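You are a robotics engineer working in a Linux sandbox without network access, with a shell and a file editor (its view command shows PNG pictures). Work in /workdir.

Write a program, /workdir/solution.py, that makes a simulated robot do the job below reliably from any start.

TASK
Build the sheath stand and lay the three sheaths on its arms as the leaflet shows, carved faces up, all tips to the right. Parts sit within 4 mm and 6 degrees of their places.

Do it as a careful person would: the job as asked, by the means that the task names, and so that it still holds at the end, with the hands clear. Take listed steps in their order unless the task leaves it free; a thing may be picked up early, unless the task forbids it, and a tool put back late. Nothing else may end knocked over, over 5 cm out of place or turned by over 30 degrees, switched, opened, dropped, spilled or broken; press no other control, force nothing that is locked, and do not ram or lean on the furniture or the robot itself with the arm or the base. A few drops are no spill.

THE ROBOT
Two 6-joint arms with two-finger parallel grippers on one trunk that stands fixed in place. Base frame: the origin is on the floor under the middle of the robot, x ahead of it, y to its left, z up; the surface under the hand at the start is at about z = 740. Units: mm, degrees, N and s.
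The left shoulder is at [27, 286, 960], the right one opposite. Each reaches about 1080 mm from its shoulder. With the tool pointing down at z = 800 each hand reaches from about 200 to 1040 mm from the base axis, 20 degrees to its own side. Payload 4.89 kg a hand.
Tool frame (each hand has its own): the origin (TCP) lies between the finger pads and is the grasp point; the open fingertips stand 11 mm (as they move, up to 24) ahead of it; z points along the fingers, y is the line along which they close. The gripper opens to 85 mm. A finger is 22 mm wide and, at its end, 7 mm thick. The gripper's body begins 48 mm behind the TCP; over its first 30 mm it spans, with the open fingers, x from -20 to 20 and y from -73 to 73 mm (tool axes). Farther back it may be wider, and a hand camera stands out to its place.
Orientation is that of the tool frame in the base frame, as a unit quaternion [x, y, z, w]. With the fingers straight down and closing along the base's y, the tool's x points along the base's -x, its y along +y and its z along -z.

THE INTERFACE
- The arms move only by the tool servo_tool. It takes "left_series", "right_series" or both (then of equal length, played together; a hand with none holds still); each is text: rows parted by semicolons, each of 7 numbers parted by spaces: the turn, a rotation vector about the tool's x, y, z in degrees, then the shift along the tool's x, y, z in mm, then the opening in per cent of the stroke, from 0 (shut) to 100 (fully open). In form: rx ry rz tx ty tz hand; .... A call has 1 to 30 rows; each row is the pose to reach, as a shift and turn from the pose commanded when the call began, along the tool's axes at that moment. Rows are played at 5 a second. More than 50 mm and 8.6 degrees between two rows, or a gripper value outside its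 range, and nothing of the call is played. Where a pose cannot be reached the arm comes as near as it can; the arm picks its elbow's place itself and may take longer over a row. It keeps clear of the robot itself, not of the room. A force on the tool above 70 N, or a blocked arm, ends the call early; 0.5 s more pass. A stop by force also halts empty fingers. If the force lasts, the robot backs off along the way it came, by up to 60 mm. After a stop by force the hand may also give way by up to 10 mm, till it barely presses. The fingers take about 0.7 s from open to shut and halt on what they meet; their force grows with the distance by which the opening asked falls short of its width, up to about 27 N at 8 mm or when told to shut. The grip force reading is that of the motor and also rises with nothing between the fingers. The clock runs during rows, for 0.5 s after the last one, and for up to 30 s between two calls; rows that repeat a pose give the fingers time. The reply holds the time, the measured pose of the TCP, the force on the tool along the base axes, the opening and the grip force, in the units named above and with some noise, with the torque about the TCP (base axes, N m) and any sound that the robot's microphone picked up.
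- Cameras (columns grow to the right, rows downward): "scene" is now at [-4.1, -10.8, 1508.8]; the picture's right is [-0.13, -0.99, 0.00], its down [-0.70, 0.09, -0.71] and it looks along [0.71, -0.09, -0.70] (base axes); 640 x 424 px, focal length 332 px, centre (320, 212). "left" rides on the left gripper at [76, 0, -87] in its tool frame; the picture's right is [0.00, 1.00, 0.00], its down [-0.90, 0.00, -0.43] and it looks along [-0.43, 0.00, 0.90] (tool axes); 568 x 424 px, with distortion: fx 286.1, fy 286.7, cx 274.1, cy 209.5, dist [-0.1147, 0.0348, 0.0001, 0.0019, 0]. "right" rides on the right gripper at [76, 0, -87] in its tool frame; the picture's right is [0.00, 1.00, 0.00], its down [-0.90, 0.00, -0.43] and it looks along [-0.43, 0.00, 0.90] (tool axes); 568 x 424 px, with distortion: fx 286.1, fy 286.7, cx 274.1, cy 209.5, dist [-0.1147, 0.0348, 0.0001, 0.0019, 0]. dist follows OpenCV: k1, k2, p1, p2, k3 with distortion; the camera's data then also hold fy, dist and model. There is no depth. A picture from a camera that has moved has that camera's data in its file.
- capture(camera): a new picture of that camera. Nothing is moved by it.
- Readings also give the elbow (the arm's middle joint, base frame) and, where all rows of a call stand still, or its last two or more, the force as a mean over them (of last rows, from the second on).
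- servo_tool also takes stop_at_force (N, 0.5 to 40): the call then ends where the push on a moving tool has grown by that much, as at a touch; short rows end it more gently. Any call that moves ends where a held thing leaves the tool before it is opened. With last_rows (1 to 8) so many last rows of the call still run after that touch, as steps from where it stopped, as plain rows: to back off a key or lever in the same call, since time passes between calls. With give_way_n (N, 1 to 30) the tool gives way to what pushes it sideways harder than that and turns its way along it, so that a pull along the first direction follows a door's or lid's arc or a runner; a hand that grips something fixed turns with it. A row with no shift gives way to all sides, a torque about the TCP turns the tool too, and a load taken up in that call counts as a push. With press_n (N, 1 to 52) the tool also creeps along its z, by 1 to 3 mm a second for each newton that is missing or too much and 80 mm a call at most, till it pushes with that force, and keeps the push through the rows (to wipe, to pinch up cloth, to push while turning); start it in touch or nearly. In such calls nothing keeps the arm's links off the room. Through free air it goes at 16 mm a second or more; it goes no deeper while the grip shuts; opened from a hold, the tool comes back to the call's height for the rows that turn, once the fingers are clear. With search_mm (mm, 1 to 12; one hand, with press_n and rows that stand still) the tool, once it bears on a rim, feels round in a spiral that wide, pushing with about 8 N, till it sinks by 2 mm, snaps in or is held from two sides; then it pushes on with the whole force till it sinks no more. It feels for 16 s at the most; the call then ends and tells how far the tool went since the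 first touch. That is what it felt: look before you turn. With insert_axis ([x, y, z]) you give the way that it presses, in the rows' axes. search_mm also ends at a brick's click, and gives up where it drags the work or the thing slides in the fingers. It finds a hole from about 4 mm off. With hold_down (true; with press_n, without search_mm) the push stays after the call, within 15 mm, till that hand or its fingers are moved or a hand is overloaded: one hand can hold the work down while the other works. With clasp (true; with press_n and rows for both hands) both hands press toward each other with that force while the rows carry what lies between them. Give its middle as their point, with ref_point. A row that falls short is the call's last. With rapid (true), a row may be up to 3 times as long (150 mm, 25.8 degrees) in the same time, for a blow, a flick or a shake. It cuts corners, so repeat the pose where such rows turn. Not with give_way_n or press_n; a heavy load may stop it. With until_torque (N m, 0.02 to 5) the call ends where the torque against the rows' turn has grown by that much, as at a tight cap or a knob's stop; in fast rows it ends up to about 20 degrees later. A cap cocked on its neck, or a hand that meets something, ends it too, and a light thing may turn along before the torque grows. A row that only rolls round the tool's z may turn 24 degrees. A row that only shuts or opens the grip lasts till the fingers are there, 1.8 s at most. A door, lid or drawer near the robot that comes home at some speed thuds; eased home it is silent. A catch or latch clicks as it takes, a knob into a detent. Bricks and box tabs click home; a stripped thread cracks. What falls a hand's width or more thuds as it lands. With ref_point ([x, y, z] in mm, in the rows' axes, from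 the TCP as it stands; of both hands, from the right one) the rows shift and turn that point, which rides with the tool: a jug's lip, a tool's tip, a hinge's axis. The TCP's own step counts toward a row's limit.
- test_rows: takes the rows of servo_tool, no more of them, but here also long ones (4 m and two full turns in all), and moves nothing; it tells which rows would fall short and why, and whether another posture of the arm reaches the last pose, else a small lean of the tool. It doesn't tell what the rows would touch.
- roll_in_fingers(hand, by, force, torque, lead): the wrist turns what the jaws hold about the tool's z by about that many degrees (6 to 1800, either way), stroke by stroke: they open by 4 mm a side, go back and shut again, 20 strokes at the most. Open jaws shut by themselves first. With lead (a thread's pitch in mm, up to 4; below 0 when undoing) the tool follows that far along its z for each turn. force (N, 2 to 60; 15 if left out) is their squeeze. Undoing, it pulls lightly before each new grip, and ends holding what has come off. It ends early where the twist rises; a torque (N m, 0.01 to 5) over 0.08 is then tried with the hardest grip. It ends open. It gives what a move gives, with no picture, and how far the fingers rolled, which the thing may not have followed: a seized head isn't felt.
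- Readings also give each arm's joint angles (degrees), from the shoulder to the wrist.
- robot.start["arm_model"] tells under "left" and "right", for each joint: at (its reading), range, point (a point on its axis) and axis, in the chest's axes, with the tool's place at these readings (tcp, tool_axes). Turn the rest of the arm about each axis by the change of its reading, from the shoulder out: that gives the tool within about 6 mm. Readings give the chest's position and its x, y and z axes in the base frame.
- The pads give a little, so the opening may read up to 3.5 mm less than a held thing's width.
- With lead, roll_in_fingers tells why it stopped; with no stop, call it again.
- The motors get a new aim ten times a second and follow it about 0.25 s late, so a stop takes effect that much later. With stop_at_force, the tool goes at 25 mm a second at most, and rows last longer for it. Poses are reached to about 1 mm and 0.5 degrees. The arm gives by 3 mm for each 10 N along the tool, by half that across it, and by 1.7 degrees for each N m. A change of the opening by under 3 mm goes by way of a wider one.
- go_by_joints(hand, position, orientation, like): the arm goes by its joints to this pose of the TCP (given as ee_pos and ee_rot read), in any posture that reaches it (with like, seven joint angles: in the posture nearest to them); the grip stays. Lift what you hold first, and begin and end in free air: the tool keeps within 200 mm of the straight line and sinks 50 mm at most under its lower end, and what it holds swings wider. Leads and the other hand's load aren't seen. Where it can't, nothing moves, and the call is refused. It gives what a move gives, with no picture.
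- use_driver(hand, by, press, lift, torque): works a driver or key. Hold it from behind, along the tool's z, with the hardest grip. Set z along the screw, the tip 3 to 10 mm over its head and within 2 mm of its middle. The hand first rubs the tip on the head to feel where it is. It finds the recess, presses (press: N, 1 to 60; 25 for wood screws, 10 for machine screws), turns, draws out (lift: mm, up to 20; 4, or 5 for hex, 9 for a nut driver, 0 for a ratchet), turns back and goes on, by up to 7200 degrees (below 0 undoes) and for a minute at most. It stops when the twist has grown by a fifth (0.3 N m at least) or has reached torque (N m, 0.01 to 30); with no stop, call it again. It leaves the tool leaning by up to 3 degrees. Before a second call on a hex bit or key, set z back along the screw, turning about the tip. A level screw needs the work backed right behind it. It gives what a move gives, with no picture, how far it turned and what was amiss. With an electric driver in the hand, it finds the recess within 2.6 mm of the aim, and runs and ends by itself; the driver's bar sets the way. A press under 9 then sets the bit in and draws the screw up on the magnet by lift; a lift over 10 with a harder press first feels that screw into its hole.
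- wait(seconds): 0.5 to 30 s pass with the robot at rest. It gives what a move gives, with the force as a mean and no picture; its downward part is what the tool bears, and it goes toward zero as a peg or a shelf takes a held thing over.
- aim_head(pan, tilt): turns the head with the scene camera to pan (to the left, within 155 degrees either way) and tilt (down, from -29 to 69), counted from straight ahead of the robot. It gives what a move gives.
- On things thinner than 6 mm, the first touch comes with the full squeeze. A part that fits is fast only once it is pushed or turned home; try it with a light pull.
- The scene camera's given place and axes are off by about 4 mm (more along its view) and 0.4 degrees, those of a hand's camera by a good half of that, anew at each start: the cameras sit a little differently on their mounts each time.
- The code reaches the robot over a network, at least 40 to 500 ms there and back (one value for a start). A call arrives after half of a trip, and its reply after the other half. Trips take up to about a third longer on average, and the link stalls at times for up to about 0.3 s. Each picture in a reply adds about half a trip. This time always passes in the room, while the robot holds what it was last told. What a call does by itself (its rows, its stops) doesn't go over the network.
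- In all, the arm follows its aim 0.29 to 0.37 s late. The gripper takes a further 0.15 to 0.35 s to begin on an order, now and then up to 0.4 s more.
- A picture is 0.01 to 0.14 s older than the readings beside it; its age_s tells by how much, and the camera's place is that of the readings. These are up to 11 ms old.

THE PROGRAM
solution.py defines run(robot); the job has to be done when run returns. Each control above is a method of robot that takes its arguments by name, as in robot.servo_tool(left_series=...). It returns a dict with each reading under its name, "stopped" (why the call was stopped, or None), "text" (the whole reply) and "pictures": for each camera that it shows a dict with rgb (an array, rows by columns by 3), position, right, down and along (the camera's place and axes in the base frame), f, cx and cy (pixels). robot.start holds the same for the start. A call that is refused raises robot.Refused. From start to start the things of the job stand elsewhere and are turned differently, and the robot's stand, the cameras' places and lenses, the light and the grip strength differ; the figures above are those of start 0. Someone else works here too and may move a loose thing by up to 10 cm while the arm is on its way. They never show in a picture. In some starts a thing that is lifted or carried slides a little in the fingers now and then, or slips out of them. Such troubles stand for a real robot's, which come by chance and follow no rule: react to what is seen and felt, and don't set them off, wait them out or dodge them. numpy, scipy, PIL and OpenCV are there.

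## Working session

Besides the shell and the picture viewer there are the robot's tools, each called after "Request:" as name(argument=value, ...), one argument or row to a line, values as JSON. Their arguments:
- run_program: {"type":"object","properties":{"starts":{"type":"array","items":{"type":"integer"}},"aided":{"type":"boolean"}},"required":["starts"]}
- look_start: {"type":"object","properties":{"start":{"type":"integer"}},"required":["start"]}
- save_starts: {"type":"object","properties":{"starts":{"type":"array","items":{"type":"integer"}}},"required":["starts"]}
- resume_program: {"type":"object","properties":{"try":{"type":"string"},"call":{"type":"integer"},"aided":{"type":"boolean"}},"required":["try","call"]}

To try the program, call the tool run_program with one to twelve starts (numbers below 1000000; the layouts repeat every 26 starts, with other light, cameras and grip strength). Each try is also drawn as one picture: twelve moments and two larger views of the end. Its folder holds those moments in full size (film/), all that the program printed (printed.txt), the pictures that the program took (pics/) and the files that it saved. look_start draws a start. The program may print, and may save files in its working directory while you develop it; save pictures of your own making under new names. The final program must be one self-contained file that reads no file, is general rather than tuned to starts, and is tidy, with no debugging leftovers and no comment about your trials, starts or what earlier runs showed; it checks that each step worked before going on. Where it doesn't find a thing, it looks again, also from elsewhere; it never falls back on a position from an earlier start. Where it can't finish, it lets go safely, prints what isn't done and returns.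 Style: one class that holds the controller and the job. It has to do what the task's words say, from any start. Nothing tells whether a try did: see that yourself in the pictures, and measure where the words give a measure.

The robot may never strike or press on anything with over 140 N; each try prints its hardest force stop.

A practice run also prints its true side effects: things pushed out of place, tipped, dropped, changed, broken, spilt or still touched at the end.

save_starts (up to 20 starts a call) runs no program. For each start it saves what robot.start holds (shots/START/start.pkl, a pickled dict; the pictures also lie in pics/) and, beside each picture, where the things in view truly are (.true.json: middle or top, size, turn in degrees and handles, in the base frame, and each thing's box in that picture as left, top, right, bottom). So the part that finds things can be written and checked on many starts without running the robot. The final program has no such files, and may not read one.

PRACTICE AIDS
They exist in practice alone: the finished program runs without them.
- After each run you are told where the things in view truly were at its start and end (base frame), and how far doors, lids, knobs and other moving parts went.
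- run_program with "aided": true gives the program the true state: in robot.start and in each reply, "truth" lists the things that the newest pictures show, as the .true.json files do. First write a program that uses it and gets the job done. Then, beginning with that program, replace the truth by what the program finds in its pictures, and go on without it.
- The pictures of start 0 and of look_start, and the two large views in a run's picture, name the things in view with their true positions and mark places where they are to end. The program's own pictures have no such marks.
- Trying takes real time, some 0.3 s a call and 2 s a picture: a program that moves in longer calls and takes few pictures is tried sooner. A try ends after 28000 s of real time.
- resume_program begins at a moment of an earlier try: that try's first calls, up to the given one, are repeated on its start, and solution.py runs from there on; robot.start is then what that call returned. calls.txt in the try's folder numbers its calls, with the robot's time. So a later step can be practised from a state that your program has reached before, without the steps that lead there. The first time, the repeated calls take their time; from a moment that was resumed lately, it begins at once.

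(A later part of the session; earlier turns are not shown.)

```bash
cd /workdir && sed -n 1,380p src/40_class.py
```

```text
# ---------------------------------------------------------------- the job

def joint(out, depth, force, tips, beyond=.5, slant=0.0):
    """How a kind of part goes to its seat, in the base's frame.

    out, depth: the way out of the joint, and how deep it is. force: the push that means it has caught.
    tips: the part's points that have to meet the joint. beyond: how far it is pushed past its seat.
    slant: by how many degrees its front is raised while it is brought in from the front and set down.
    """
    way = np.array([out * (depth + 3), out * (depth + 15)])
    if slant:
        way = way[0] + np.outer((0, 25, 50, 75), -carry(pose(turn=-EX * slant), EY))
    return Record(out=out, depth=depth, force=force, tips=np.array(tips, float), beyond=beyond, way=way,
                  lean=pose((0, 14, -6.5), -EX * slant) @ pose((0, -14, 6.5)), release=PLAY + 1 + slant)


JOINTS = {"upright": joint(EZ, 20, 8, [(0, 0, -113)]),
          "rail": joint(EZ, 26, 5, [(-POST_X, 0, 0), (POST_X, 0, 0)]),
          "arm": joint(-EY, 20.5, 2, [(0, 42.7, -5.6)], 1.0),
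          "finial": joint(EZ, 11.5, 4, [(0, 0, -14.5)]),
          "sheath": joint(EZ, 0, 1.5, [(-POST_X, 0, 0), (POST_X, 0, 0)], 2.0, 15)}
POSTS = [pose((x, POST_Y, 107)) for x in (-POST_X, POST_X)]

# The leaflet's steps: the kind of part and its seat in the base's frame.
STEPS = [Record(name=name, seat=seat, joint=JOINTS[name.split()[-1]]) for name, seat in chain(
    [("upright", post) for post in POSTS],
    [("rail", pose((0, POST_Y + 14.1, 195.6)))],
    [("arm", post @ pose((0, -49.3, z + 5.6))) for z in HOLES_Z for post in POSTS],
    [("finial", post @ pose((0, DOWEL_Y, 116.1))) for post in POSTS],
    [(name + " sheath", pose((0, -26, 122.6 + z))) for name, z in zip(("dark", "red", "pale"), HOLES_Z)])]

LIFT = np.array([(0, 0, 20), (0, 0, 45)])
SURVEY = [((640, 330, 1200), 0, -2), ((720, 260, 1150), 0, 14), ((800, 450, 1080), -75, 12)]
SURE = .42                          # the score from which a fit is believed
NOTHING = np.zeros((0, 3, 5))


class StandBuilder:
    """Builds the sheath stand and lays the sheaths on it. A step that goes wrong raises RuntimeError."""

    def __init__(self, robot):
        self.robot = robot
        self.parts = [Record(name=name, model=KIT[name], T=None, last=None, hand=None, held=None, seat=None, step=None)
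                      for name in ["base"] + [step.name for step in STEPS]]
        self.base = self.parts[0]
        self.mounts = {hand: np.eye(4) for hand in HANDS}
        self.mount_weights = block_diag(*[firmness(3, .4)] * 2)
        self.table_hue = dict.fromkeys(HANDS)
        self.room = NOTHING
        self.zone = self.site = self.lens = None
        self.ready = self.reviewed = False
        self.read(robot.start)
        self.opening = dict.fromkeys(HANDS, STROKE)

    # ------------------------------------------------------------ moving

    def read(self, reply):
        self.reply = reply
        self.tool = {hand: pose(reply[hand + "_ee_pos"], Rotation.from_quat(reply[hand + "_ee_rot"]).as_matrix())
                     for hand in HANDS}
        self.width = {hand: reply[hand + "_grip_width"] for hand in HANDS}
        for part in self.parts:
            if part.hand:
                part.T = self.tool[part.hand] @ part.held

    def load_of(self, hand):
        return next((part for part in self.parts if part.hand == hand), None)

    def arm(self, hand):
        return limb(hand, self.tool[hand], self.width[hand])

    def things(self, *left_out):
        """Boxes round the room's things and all parts whose place is known."""
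        return np.concatenate([self.room] + [placed(part.T, part.model.boxes) for part in self.parts
                                             if part.T is not None and all(part is not p for p in left_out)])

    def servo(self, hand, poses, **options):
        """One call: the tool goes through the poses. Returns why it was stopped, or None."""
        rows = [[*turn_of(step), *step[:3, 3], self.opening[hand] / STROKE * 100]
                for step in inverse(self.tool[hand]) @ np.array(poses)]
        series = ";".join(" ".join(f"{value:.3f}" for value in row) for row in rows)
        self.read(self.robot.servo_tool(**{hand + "_series": series}, **options))
        part = self.load_of(hand)
        if part and self.width[hand] < part.width - 6:
            self.lose(part)
            raise RuntimeError(f"the {part.name} slipped out of the {hand} hand")
        return self.reply["stopped"]

    def follow(self, hand, poses):
        """Takes the tool through free air, in as many calls as it needs."""
        poses = list(poses)
        while poses:
            poses = straight(self.tool[hand], poses[0], 48, 8.3) + poses[1:]
            stopped = self.servo(hand, poses[:30])
            far, turn = apart(self.tool[hand], poses[:30][-1])
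            if stopped or far > 15 or turn > 5:
                raise RuntimeError(f"the {hand} arm did not get there: {stopped or 'it fell short'}")
            poses = poses[30:]

    def glide(self, hand, goal, mm=25.0):
        self.follow(hand, straight(self.tool[hand], goal, mm, 5) + [goal])

    def settle(self, hand, goal, points, tolerance, axis):
        """Glides to the goal and corrects till some points of the tool's frame are right, seen along an axis."""
        for _ in range(4):
            self.glide(hand, goal, 10)
            if np.linalg.norm(np.cross(carry(self.tool[hand] - goal, points), axis), axis=1).max() < tolerance:
                break

    def push(self, hand, shift, force, mm=1.5):
        """Moves the tool slowly in a straight line till it meets a force. Returns whether it did."""
        goal = shifted(self.tool[hand], shift)
        poses = straight(self.tool[hand], goal, max(mm, np.linalg.norm(shift) / 28))
        return bool(self.servo(hand, poses + [goal], stop_at_force=force))

    def set_opening(self, hand, width):
        self.opening[hand] = min(width, STROKE)
        self.servo(hand, [self.tool[hand]])

    def route_to(self, hand, goal):
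        part = self.load_of(hand)
        load = placed(part.held, part.model.boxes) if part else ()
        fixed = np.concatenate([self.things(part), self.arm(OTHER[hand])])
        return route(hand, self.tool[hand], goal, max(self.width[hand], self.opening[hand]), load, fixed)

    def travel(self, hand, goal, beyond=()):
        """Goes to the goal round all that is known; the other arm makes room for it and for the poses beyond."""
        other, poses = OTHER[hand], np.array([goal, *beyond])
        crowded = room_at(hand, poses, np.full(len(poses), self.width[hand]), self.arm(other), 40).min() < 20
        way = None if crowded and not self.load_of(other) else self.route_to(hand, goal)
        if way is None and not self.load_of(other):
            self.park(other)
            way = self.route_to(hand, goal)
        if way is None:
            raise RuntimeError(f"no free way for the {hand} arm")
        self.follow(hand, way + [goal])

    def park(self, hand):
        if apart(self.tool[hand], PARKED[hand])[0] > 20:
            way = self.route_to(hand, PARKED[hand])
            if way is None:
                raise RuntimeError(f"no free way to park the {hand} arm")
            self.follow(hand, way)

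    # ------------------------------------------------------------ looking

    def view(self, hand):
        picture = self.robot.capture(camera=hand)["pictures"][hand]
        view = make_view(picture, hand, self.mounts[hand], self.table_hue[hand], dict(self.tool),
                         np.concatenate([self.arm(h) for h in HANDS]))
        if self.table_hue[hand] is None:
            self.table_hue[hand] = view.table
        self.lens = view
        return view

    def guess(self, part):
        """What is known of a part's pose, as the start of a fit."""
        if part.hand:
            firm = firmness_about(part.held[1, :3], .15, 6, 6, .25)
        elif part.seat is not None:
            firm = firmness((2, 2, .15), (.3, .3, 1.5)) if part.name == "upright" else firmness(2, 3)
        else:
            firm = resting(part.T)
        return Record(model=part.model, T=part.held if part.hand else part.T, firm=firm, hand=part.hand,
                      screens=self.things(part))

    def lying_parts(self):
        return [part for part in self.parts if part.hand is None and part.seat is None]

    def missing(self):
        return [part for part in self.parts if part.T is None]

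    def lose(self, part):
        part.last = part.last if part.T is None else part.T[:3, 3]
        part.T = part.hand = part.held = part.seat = part.step = None

    def search(self, views, rests=None):
        """Looks in the views for the parts whose place is not known, the large ones first."""
        for name in sorted({part.name for part in self.missing()}, key=lambda name: -KIT[name].half.prod()):
            parts, model = [part for part in self.missing() if part.name == name], KIT[name]
            found = find_lying(model, views, self.things(), len(parts), model.rests[:rests or None],
                               ((520, 1200), (-760, 720)))
            for part, guess in zip(parts, found):
                if guess.score > (SURE if rests is None else SURE / 2):
                    self.put(part, guess.T)

    def observe(self, views):
        """Follows the lying parts in the views; one that is not where it was is looked for."""
        parts = [part for part in self.lying_parts() if part.T is not None]
        guesses = [self.guess(part) for part in parts]
        fit(guesses, views, SEEK)
        for part, guess in zip(parts, guesses):
            if guess.sight > .5 and guess.score > SURE:
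                self.put(part, guess.T)
            elif guess.sight > .6 and guess.score < SURE * .8:
                self.lose(part)
        self.search(views)

    def put(self, part, T):
        """Notes where a part is; what is mounted goes with the base."""
        if part is self.base:
            for other in self.parts:
                if other.seat is not None:
                    other.T = T @ other.seat
        part.T = T

    def overview(self):
        """Pictures of the whole table from both hands."""
        views = []
        for place, turn, pitch in SURVEY:
            for hand in HANDS:
                self.opening[hand] = STROKE
                self.travel(hand, MIRROR[hand] @ camera_at(place, turn, pitch) @ MIRROR[hand])
            views += [self.view(hand) for hand in HANDS]
        return views

    def calibrate(self, guesses, views, reaches):
        """Fits the guesses, and learns from them how the cameras sit on the hands."""
        corrections, weights = fit(guesses, views, reaches, self.mount_weights)
        self.mount_weights = inverse(inverse(weights) + inverse(block_diag(*[firmness(.15, .025)] * 2)))
        for hand in HANDS:
            self.mounts[hand] = self.mounts[hand] @ corrections[hand]
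        for view in views:
            view.T = view.T @ corrections[view.hand]

    def survey(self):
        """The first look: finds the leaflet and all parts, and learns how the cameras sit."""
        views = self.overview()
        for hand in HANDS:
            self.travel(hand, MIRROR[hand] @ camera_at((760, 120, 1050), 60, -5) @ MIRROR[hand])
            views.append(self.view(hand))
        leaflet = find_leaflet(views)
        if leaflet is None:
            raise RuntimeError("the leaflet was not found")
        self.room = np.array([box((-8, 8), (-218, 218), (0, 305), leaflet @ pose(turn=EY * 27))])
        self.search(views, 2)
        found = [part for part in self.parts if part.T is not None]
        guesses = [self.guess(part) for part in found]
        self.calibrate(guesses, views, (8, 8, 6, 6, 4, 4, 3, 3, 2, 2))
        for part, guess in zip(found, guesses):
            part.T = guess.T if guess.score > SURE and part.name == "upright" else None
        self.search(views, 1)
        self.search(views)
        points = corners_of(self.things()[1:]).reshape(-1, 3)
        self.zone = points.min(0)[:2], points.max(0)[:2]
        wall = min(self.base.T[1, 3] - 775, -660)
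        self.room = np.concatenate([self.room, [box((-500, 1500), (wall - 99, wall), (0, 2000)),
                                                box((500, 1500), (wall + 1500, 1500), (0, 1050))]])

    def look_around(self):
        """Looks for the missing parts: first where they were last, then all over the table."""
        places = [(*part.last[:2], TABLE) for part in self.missing() if part.last is not None] * 2
        places += [(x, y, TABLE) for x in (860, 680, 1030) for y in (0, 220, -220, 440, -440, 620, -620)]
        views = []
        for k, place in enumerate(np.array(places, float)):
            hands = sorted(HANDS, key=lambda hand: -place[1] * MIRROR[hand][1, 1] + 300 * (hand == HANDS[k % 2]))
            for hand in hands:
                if not self.load_of(hand):
                    self.opening[hand] = STROKE
                    if self.take_vantage(hand, place, [], NOTHING, (55, 70), (260, 320)):
                        views.append(self.view(hand))
                        self.observe(views[-3:])
                        break
            if not self.missing():
                return
        raise RuntimeError(f"the {self.missing()[0].name} was not found")

    def vantages(self, hand, target, parts, busy, rises, distances):
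        """Tool poses from which the camera tells best how the parts lie round a target, the best first."""
        sights = [-heading(turn) * np.cos(rise) - EZ * np.sin(rise)
                  for turn in range(0, 360, 15) for rise in np.radians(rises)]
        places = np.array([facing(sight, -EZ, target - sight * far) for sight in sights for far in distances])
        tools = places[:, None] @ np.array([pose(turn=EZ * roll) for roll in range(0, 360, 30)]) @ inverse(CAMERA)
        q = joints(hand, tools)
        costs = np.where(leeway(q) > 6, effort(q, joints(hand, self.tool[hand])) / 30, np.inf)
        reached = np.isfinite(costs)
        costs[reached] += np.where(room_at(hand, tools[reached], np.full(reached.sum(), self.opening[hand]),
                                           np.concatenate([self.things(), busy]), 25) > 19, 0, np.inf)
        tools, costs = tools[np.arange(len(tools)), costs.argmin(1)], costs.min(1)
        order = np.argsort(costs)[:min(np.isfinite(costs).sum(), 120)]
        for part in parts:
            guess, point = self.guess(part), carry(inverse(part.T), target)
            screens = np.concatenate([guess.screens, self.arm(OTHER[hand])])
            known = guess.firm + weights_from(self.lens, self.tool[OTHER[hand]] @ CAMERA, part.model, part.T, screens) / 4
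            for k in order:
                own = np.concatenate([screens, placed(tools[k], hand_boxes(self.opening[hand]))])
                costs[k] += doubt(known + weights_from(self.lens, tools[k] @ CAMERA, part.model, part.T, own), point)
        return tools[order[np.argsort(costs[order])]]

    def take_vantage(self, hand, target, parts, busy, rises=(22, 36, 50, 65), distances=(170, 220, 280)):
        """Takes the hand to where it sees the parts round a target well. Returns whether it found such a place."""
        for tool in self.vantages(hand, target, parts, busy, rises, distances)[:8]:
            way = self.route_to(hand, tool)
            if way is not None:
                self.follow(hand, way + [tool])
                return True
        return False

    # ------------------------------------------------------------ taking things up

    def placings(self, hand, grips, goals, way, fixed, enough=40):
        """Cost of setting a part down with each grip, and the goal that is best for it."""
        tools = (goals[:, None] @ grips.tools).reshape(-1, 4, 4)
        costs = strain(hand, tools, np.tile(grips.widths, len(goals)), way, fixed,
                       np.tile(grips.costs, len(goals)) + effort(joints(hand, tools), joints(hand, PARKED[hand])) / 6,
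                       enough).reshape(len(goals), -1)
        return costs.min(0), costs.argmin(0)

    def meeting(self, part, giver, grip, width, takes, fixed, start):
        """The best way to hand a part over: cost, the part's pose, and the taker's grip and width; or None."""
        taker = OTHER[giver]
        giving = np.concatenate([placed(backed(grip, back), hand_boxes(width + extra))
                                 for back, extra in ((0, 0), (0, PLAY), (30, PLAY), (STANDOFF, PLAY))])
        gap = np.min([gaps(hands_at(backed(takes.tools, back), takes.widths + PLAY), giving, 40)
                      for back in (0, STANDOFF)], axis=0)
        costs = np.where(gap > 12, takes.costs + 40 / np.maximum(gap, 1), np.inf)
        best = np.argsort(costs)[:min(np.isfinite(costs).sum(), 8)]
        poses = np.array([shifted(TURNS, (self.zone[0][0] + x, self.site[1, 3] + y, z))
                          for x in (70, 130) for y in (-130, 0, 130) for z in (880, 950, 1030)]).reshape(-1, 4, 4)
        q = joints(giver, poses @ grip)
        reached = np.minimum(leeway(q), leeway(joints(giver, backed(poses @ grip, STANDOFF)))) > 8
        poses, first = poses[reached], effort(q[reached], start) / 4 + (poses[reached, 2, 3] - TABLE) / 150
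        options = []
        for k in best:
            tools = poses @ takes.tools[k]
            q = joints(taker, tools)
            total = first + costs[k] + effort(q, takes.ends[k]) / 4
            total[np.minimum(leeway(q), leeway(joints(taker, backed(tools, STANDOFF)))) < 8] = np.inf
            options += [(total[n], n, k) for n in np.argsort(total)[:25] if np.isfinite(total[n])]
        for cost, n, k in sorted(options):
            arms = [np.concatenate([limb(hand, backed(poses[n] @ tool, back), wide + PLAY) for back in (0, STANDOFF)])
                    for hand, tool, wide in ((giver, grip, width), (taker, takes.tools[k], takes.widths[k]))]
            both = np.concatenate([*arms, placed(poses[n], part.model.boxes)])
            bulk = np.concatenate([arms[0][len(hand_boxes(0)) - 6:len(arms[0]) // 2], arms[0][-11:]])
            if lowest(both) > TABLE + 45 and gaps(both[None], fixed)[0] > 25 and gaps(bulk[None], arms[1], 40)[0] > 30:
                return Record(cost=cost, T=poses[n], grip=takes.tools[k], width=takes.widths[k])
        return None

    def takings(self, hand, part, goals, way, fixed):
        """The grips with which a hand could set the part down, with its joint angles as it does so."""
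        grips = grips_of(part.name)
        costs, best = self.placings(hand, grips, goals, way, fixed, 200)
        takes = subset(Record(tools=grips.tools, widths=grips.widths, costs=costs), np.isfinite(costs))
        takes.ends = joints(hand, goals[best[np.isfinite(costs)]] @ takes.tools)
        return takes

    def pickings(self, hand, part, fixed, enough=400):
        """The grips with which a hand could take a part from the table."""
        grips = grips_from_above(part.name, part.T)
        tools = part.T @ grips.tools
        grips.costs = strain(hand, tools, grips.widths, LIFT, fixed,
                             grips.costs + effort(joints(hand, tools), joints(hand, PARKED[hand])) / 6, enough)
        return subset(grips, np.isfinite(grips.costs))

    def choose_grip(self, parts, goals, way):
        """Which part to take up, and how, so that it can go to a goal directly or through the other hand."""
        picks = [(part, hand, self.pickings(hand, part, self.things(part))) for part in parts for hand in HANDS]
        picks = [(part, hand, grips) for part, hand, grips in picks if len(grips.costs)]
        options = []
        for n, (part, hand, grips) in enumerate(picks):
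            costs = self.placings(hand, grips, goals, way, self.things(part))[0]
            options += [(costs.min(), n, costs.argmin())] if np.isfinite(costs.min()) else []
        if parts[0] is not self.base and (not options or min(options)[0] > 12):
            for n, (part, hand, grips) in enumerate(picks):
                fixed = self.things(part)
                takes = self.takings(OTHER[hand], part, goals, way, fixed)
                plans = ((k, self.meeting(part, hand, grips.tools[k], grips.widths[k], takes, fixed,
                                          joints(hand, part.T @ grips.tools[k])))
                         for k in np.argsort(grips.costs)[:60 * bool(len(takes.costs))])
                options += islice(((grips.costs[k] + plan.cost, n, k) for k, plan in plans if plan), 6)
        if not options:
            raise RuntimeError(f"no way to take the {parts[0].name}")
        _, n, k = min(options)
        part, hand, grips = picks[n]
        return part, hand, grips.tools[k], grips.widths[k]

    def close_on(self, hand, part, place, grip, width):
        """Moves the open fingers in along themselves and shuts them on the part."""
```

```bash
cd /workdir && sed -n 381,740p src/40_class.py
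```

```text
        tool, opening = place @ grip, self.opening[hand]
        self.settle(hand, backed(tool, 28), np.zeros((1, 3)), 1.0, tool[:3, 2])
        if self.push(hand, (tool - self.tool[hand])[:3, 3], 8, 5):
            self.glide(hand, backed(tool, STANDOFF))
            raise RuntimeError(f"the fingers met something on their way to the {part.name}")
        off = inverse(self.tool[hand]) @ tool
        self.set_opening(hand, 0)
        if not -4.5 < self.width[hand] - width < 2.5:
            self.set_opening(hand, opening)
            self.glide(hand, backed(tool, STANDOFF))
            raise RuntimeError(f"the fingers did not close on the {part.name}")
        part.hand, part.width = hand, self.width[hand]
        part.held = pose(off[:3, 3] * (1, 0, 1), turn_of(off) * (0, 1, 0)) @ inverse(grip)
        part.T = self.tool[hand] @ part.held

    def pick(self, parts, goals, way):
        """Takes one of the parts up from the table, after a look from right above it."""
        for _ in range(4):
            part, hand, grip, width = self.choose_grip(parts, goals, way)
            before = part.T
            self.opening[hand] = width + PLAY
            self.travel(hand, backed(before @ grip, STANDOFF), [before @ grip])
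            self.observe([self.view(hand)])
            if self.missing():
                raise RuntimeError(f"the {self.missing()[0].name} is not where it was")
            room = room_at(hand, (part.T @ grip)[None], [width + PLAY], self.things(part))[0]
            if max(apart(before, part.T)) < 12 and room > 0:
                self.close_on(hand, part, part.T, grip, width)
                self.glide(hand, shifted(self.tool[hand], LIFT[-1]), 15)
                return part
        raise RuntimeError(f"the {parts[0].name} keeps moving")

    def check_hold(self, part, views):
        """Finds how a held part really lies in the fingers."""
        first = self.guess(part)
        guesses = [first]
        fit(guesses, views, SEEK)
        if first.score < .6:
            starts = [pose((x, 0, z), EY * turn) @ part.held
                      for x in (-6, 0, 6) for z in (-6, 0, 6) for turn in (-8, 0, 8)]
            others = [Record(**{**vars(first), "T": T}) for T in starts]
            fit(others, views, SEEK)
            guesses += others
        best = max(guesses, key=lambda guess: guess.score)
        part.held, part.T = best.T, self.tool[part.hand] @ best.T
        return best.score

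    def hand_over(self, part, goals, way):
        """Passes a part to the other hand, in a grip with which that can set it down."""
        giver, taker, fixed = part.hand, OTHER[part.hand], self.things(part)
        takes = self.takings(taker, part, goals, way, fixed)
        plan = self.meeting(part, giver, inverse(part.held), part.width, takes, fixed,
                            joints(giver, self.tool[giver])) if len(takes.costs) else None
        if plan is None:
            raise RuntimeError(f"no way to hand the {part.name} over")
        self.park(taker)
        self.travel(giver, plan.T @ inverse(part.held))
        self.opening[taker] = plan.width + PLAY
        self.travel(taker, backed(part.T @ plan.grip, STANDOFF))
        self.check_hold(part, [self.view(hand) for hand in HANDS])
        width = part.width
        self.close_on(taker, part, part.T, plan.grip, plan.width)
        self.set_opening(giver, width + PLAY + 2)
        self.glide(giver, backed(self.tool[giver], STANDOFF))

    def goal_for(self, part, goals, way):
        """Index of the goal that suits the present grip best, or None."""
        grip = Record(tools=inverse(part.held)[None], widths=np.array([part.width]), costs=np.zeros(1))
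        costs, best = self.placings(part.hand, grip, goals, way, self.things(part))
        return best[0] if np.isfinite(costs[0]) else None

    def fetch(self, parts, goals, way):
        """Gets one of the parts into a hand that can bring it to a goal. Returns it and that goal's index."""
        for other in self.parts:
            if other.hand and all(other is not part for part in parts):
                self.put_aside(other)
        part = next((part for part in parts if part.hand), None) or self.pick(parts, goals, way)
        for _ in range(3):
            index = self.goal_for(part, goals, way)
            if index is not None:
                return part, index
            self.hand_over(part, goals, way)
        raise RuntimeError(f"no grip on the {part.name} suits")

    def let_go(self, part, play):
        """Opens the fingers and draws the hand back."""
        hand, part.hand = part.hand, None
        self.set_opening(hand, part.width + play)
        self.glide(hand, backed(self.tool[hand], STANDOFF), 15)

    # ------------------------------------------------------------ making room

    def set_down(self, part, goals):
        """Brings a part to one of some places on the table."""
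        goal = goals[self.fetch([part], goals, LIFT)[1]]
        hand = part.hand
        self.travel(hand, shifted(goal, LIFT[-1]) @ inverse(part.held), [goal @ inverse(part.held)])
        self.check_hold(part, [self.view(hand)])
        self.glide(hand, shifted(goal, EZ * 10) @ inverse(part.held), 12)
        self.push(hand, -EZ * 11, 7)
        self.let_go(part, PLAY + 1)
        part.T = goal
        self.observe([self.view(hand)])

    def put_aside(self, part):
        """Lays a part on a free place, away from the stand."""
        places = level_grid((self.zone[0][0] + 25, 900), (self.zone[0][1], self.zone[1][1]), 25.0).reshape(-1, 3)
        spots = np.array([lying(part.model, part.model.rests[0], at, turn) for at in places for turn in range(0, 360, 90)])
        boxes = placed(spots, part.model.boxes)
        stand = placed(self.site, np.array([box((-190, 190), (-150, 300), (-14, 200))]))
        room = gaps(boxes, np.concatenate([self.things(part), stand]), 40)
        inside = (boxes[..., 0, 3] - np.abs(boxes[..., 0, :3] * boxes[..., 4]).sum(-1)).min(1) > self.zone[0][0]
        far, turn = apart(part.T, spots)
        costs = np.where(inside & (room > 15), far + turn - 10 * room, np.inf)
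        if np.isinf(costs.min()):
            raise RuntimeError(f"no free place for the {part.name}")
        self.set_down(part, spots[np.argsort(costs)[:min(np.isfinite(costs).sum(), 12)]])

    def well_sited(self, T):
        """Whether a base at T faces the robot where both hands can work on it."""
        return (T[0, 3] < 932 and abs(T[1, 3]) < 135 and -T[1, 0] > np.cos(np.radians(28))
                and gaps(placed(T, self.base.model.core)[None], self.room, 50)[0] > 45)

    def choose_site(self):
        """Where the stand is to be built: where its base lies, or else near by with few things in the way."""
        if self.well_sited(self.base.T):
            return self.base.T
        sites = np.array([lying(self.base.model, EZ, (x, y), turn) for x in range(800, 921, 10)
                          for y in range(-120, 121, 10) for turn in range(-110, -69, 10)])
        costs = np.abs(sites[:, 0, 3] - 860) / 60 + np.abs(sites[:, 1, 3]) / 100 + np.abs(sites[:, 0, 0]) * 3
        boxes = placed(sites, self.base.model.core)
        costs[gaps(boxes, self.room, 70) < 60] = np.inf
        for part in self.lying_parts()[1:]:
            costs += (gaps(boxes, placed(part.T, part.model.boxes)) < 14) * (3 + part.model.half.max() / 30)
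        return sites[costs.argmin()]

    def in_the_way(self):
        """A lying part that is on the site, or that could not be taken up once the stand has grown; or None."""
        base = placed(self.site, self.base.model.core)
        for part in self.lying_parts()[1:]:
            if apart(part.T, self.site)[0] > 330:
                continue
            if apart(self.base.T, self.site)[0] > 0 and gaps(placed(part.T, part.model.boxes)[None], base)[0] < 10:
                return part
            last = max(k for k, step in enumerate(STEPS) if step.name == part.name)
            fixed = np.concatenate([self.room, base] + [placed(self.site @ step.seat, KIT[step.name].boxes)
                                                        for step in STEPS[:last]])
            if not any((self.pickings(hand, part, fixed, 10).costs < 6).any() for hand in HANDS):
                return part
        return None

    def prepare_site(self):
        """Clears the site and brings the base there, with its front to the robot."""
        self.site = self.choose_site()
        for _ in self.parts:
            part = self.in_the_way()
            if part is None:
                break
            self.put_aside(part)
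        if not self.well_sited(self.base.T):
            self.set_down(self.base, self.site[None])
        self.ready = self.base.T is not None and self.well_sited(self.base.T)

    # ------------------------------------------------------------ building

    def sitter(self, step):
        """The part that has been brought to a step's seat, or None."""
        return next((part for part in self.parts if part.step is step), None)

    def hosts_of(self, step):
        """The parts that take or bear a step's part."""
        if step.name == "upright":
            return [self.base]
        return [self.sitter(post) for post in STEPS[:2] if post.seat[0, 3] * step.seat[0, 3] >= 0]

    def frame_of(self, step):
        """The base's frame, going by the parts that bear a step's part."""
        if step.name == "upright":
            return self.base.T
        hosts = self.hosts_of(step)
        frames = [host.T @ inverse(host.seat) for host in hosts]
        if len(hosts) == 1:
            return frames[0]
        left, right = (carry(frame, step.seat[:3, 3] + EX * host.seat[0, 3]) for frame, host in zip(frames, hosts))
        return facing(EZ, np.cross(EZ, right - left), (left + right) / 2) @ pose(-step.seat[:3, 3])

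    def align(self, part, step):
        """Measures a held part and the parts that are to take it, with both cameras."""
        views, hosts = [self.view(hand) for hand in HANDS], self.hosts_of(step)
        self.check_hold(part, views)
        self.follow_base(views)
        guesses = [self.guess(one) for one in (part, *hosts)]
        self.calibrate(guesses, views, (6, 5, 4, 3, 2, 2))
        for one, guess in zip((part, *hosts), guesses):
            if guess.score < SURE * .8:
                raise RuntimeError(f"the {one.name} is not seen where it should be")
        part.held, part.T = guesses[0].T, self.tool[part.hand] @ guesses[0].T
        for host, guess in zip(hosts, guesses[1:]):
            self.put(host, guess.T)

    def follow_base(self, views):
        """Measures the base anew, if the views show enough of it."""
        guess = self.guess(self.base)
        fit([guess], views, SEEK)
        self.put(self.base, guess.T if guess.sight > .3 and guess.score > SURE else self.base.T)

    def insert(self, part, step, aim):
        """Pushes a held part home. Where it catches, it is drawn out and tried a little to the side."""
        hand, fitting = part.hand, step.joint

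        def out():
            return self.frame_of(step)[:3, :3] @ fitting.out

        def short():
            return ((carry(part.T, fitting.tips) - carry(self.frame_of(step) @ aim, fitting.tips)) @ out()).max()

        for attempt in range(16):
            if attempt % 2 == 0 and attempt:
                self.align(part, step)
            aside = carry(facing(fitting.out, EX), heading(137.5 * attempt)) * .38 * np.sqrt(attempt)
            hover = self.frame_of(step) @ shifted(aim, fitting.way[0] + aside)
            self.settle(hand, hover @ inverse(part.held), carry(part.held, fitting.tips), .55, out())
            for _ in range(3):
                self.push(hand, -out() * (short() + fitting.beyond), fitting.force)
                if short() > 3:
                    break
                self.align(part, step)
                if short() < 2:
                    return
            self.glide(hand, shifted(self.tool[hand], out() * (fitting.depth + 4 - short())), 4)
        self.glide(hand, shifted(self.tool[hand], out() * 10), 4)
        raise RuntimeError(f"the {part.name} does not go in")

    def inspect(self, steps, views):
        """Measures how the parts of these steps sit."""
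        self.follow_base(views)
        hosts = [self.sitter(post) for post in STEPS[:2] if all(post is not step for step in steps) and self.sitter(post)]
        parts = hosts + [self.sitter(step) for step in steps]
        guesses = [self.guess(part) for part in parts]
        fit(guesses, views, SEEK)
        for part, guess in zip(parts, guesses):
            part.T = guess.T if guess.score > SURE * .8 else part.T
        for part, guess in zip(parts[len(hosts):], guesses[len(hosts):]):
            if guess.score > SURE * .8:
                tips, seat = part.step.joint.tips, self.frame_of(part.step) @ part.seat
                part.miss = carry(inverse(seat) @ part.T, tips) - tips
                part.sits = np.linalg.norm(part.miss, axis=1).max() < 3
            elif guess.sight > .4:
                self.lose(part)

    def regrip(self, part, step, way):
        """Takes hold again of a mounted part that does not sit right."""
        grips, place = grips_of(part.name), part.T @ step.joint.lean
        costs = {hand: self.placings(hand, grips, place[None], way, self.things(part))[0] for hand in HANDS}
        hand = min(HANDS, key=lambda hand: costs[hand].min() + apart(self.tool[hand], place)[0] / 100)
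        if np.isinf(costs[hand].min()):
            raise RuntimeError(f"no way to take the {part.name} again")
        k = costs[hand].argmin()
        self.opening[hand] = grips.widths[k] + step.joint.release
        self.travel(hand, backed(place @ grips.tools[k], STANDOFF), [place @ grips.tools[k]])
        self.close_on(hand, part, place, grips.tools[k], grips.widths[k])
        part.seat = part.step = None

    def mount(self, step):
        """One of the leaflet's steps: takes a part to its seat, lets go and looks how it sits."""
        fitting, part = step.joint, self.sitter(step)
        way = fitting.way @ self.base.T[:3, :3].T
        if part:
            seat, shifts = part.seat, []
            self.regrip(part, step, way)
        else:
            seats, shifts = step.seat @ KIT[step.name].twins, fitting.way[::-1]
            loose = [part for part in self.parts if part.name == step.name and part.step is None]
            part, k = self.fetch(loose, self.frame_of(step) @ seats @ fitting.lean, way)
            seat = seats[k]
        hand, aim = part.hand, seat @ fitting.lean

        def tool(shift):
            return self.frame_of(step) @ shifted(aim, shift) @ inverse(part.held)

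        tools = [tool(shift) for shift in (0, *fitting.way)]
        if len(shifts):
            self.travel(hand, tools[-1], tools)
        busy = np.concatenate([limb(hand, T, part.width + PLAY) for T in (backed(tools[0], STANDOFF), *tools)])
        target = carry(self.frame_of(step) @ shifted(aim, fitting.way[0]), fitting.tips.mean(0))
        self.take_vantage(OTHER[hand], target, [part, *self.hosts_of(step)], busy)
        self.align(part, step)
        for shift in shifts[:-1] if len(shifts) > 2 else ():
            self.glide(hand, tool(shift), 10)
        self.insert(part, step, aim)
        self.let_go(part, fitting.release)
        part.seat, part.step, part.sits = seat, step, False
        self.inspect([step], [self.view(h) for h in HANDS])

    def review(self):
        """The last look at the whole stand, with both hands well away from it."""
        target = carry(self.base.T, np.array([0, -10, 130]))
        for hand in HANDS:
            self.opening[hand] = STROKE
            self.park(hand)
        for hand in HANDS:
            self.take_vantage(hand, target, [self.sitter(STEPS[-2])], NOTHING, (20, 35), (300, 340))
        self.inspect(STEPS[2:], [self.view(hand) for hand in HANDS])
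        self.reviewed = not self.undone()

    def undone(self):
        return [step for step in STEPS if not (self.sitter(step) and self.sitter(step).sits)]

    # ------------------------------------------------------------ the whole job

    def advance(self):
        """Does the next piece of the work."""
        if self.zone is None:
            self.survey()
        elif self.missing():
            self.look_around()
        elif not self.ready:
            self.prepare_site()
        elif self.undone():
            self.mount(self.undone()[0])
        else:
            self.review()

    def recover(self, again):
        """Gets the hands clear after a trouble; if it has come again, starts afresh with empty hands and a new look."""
        for hand in HANDS:
            if not self.load_of(hand):
                self.set_opening(hand, max(self.opening[hand], 25))
                self.park(hand)
        if again:
            for hand in HANDS:
                if self.load_of(hand):
                    self.put_aside(self.load_of(hand))
            self.observe(self.overview())

    def run(self):
        troubles, last = 0, None
        for _ in range(70):
            if self.reviewed or troubles > 14:
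                break
            try:
                self.advance()
            except (RuntimeError, self.robot.Refused) as trouble:
                print("Trouble:", trouble)
                again, last, troubles = last == len(self.undone()), len(self.undone()), troubles + 1
                with suppress(RuntimeError, self.robot.Refused):
                    self.recover(again)
        for hand in HANDS:
            with suppress(RuntimeError, self.robot.Refused):
                if self.load_of(hand):
                    self.put_aside(self.load_of(hand))
                self.park(hand)
        print("Not done: " + ", ".join(step.name for step in self.undone()) if self.undone() else "The stand is built.")
```

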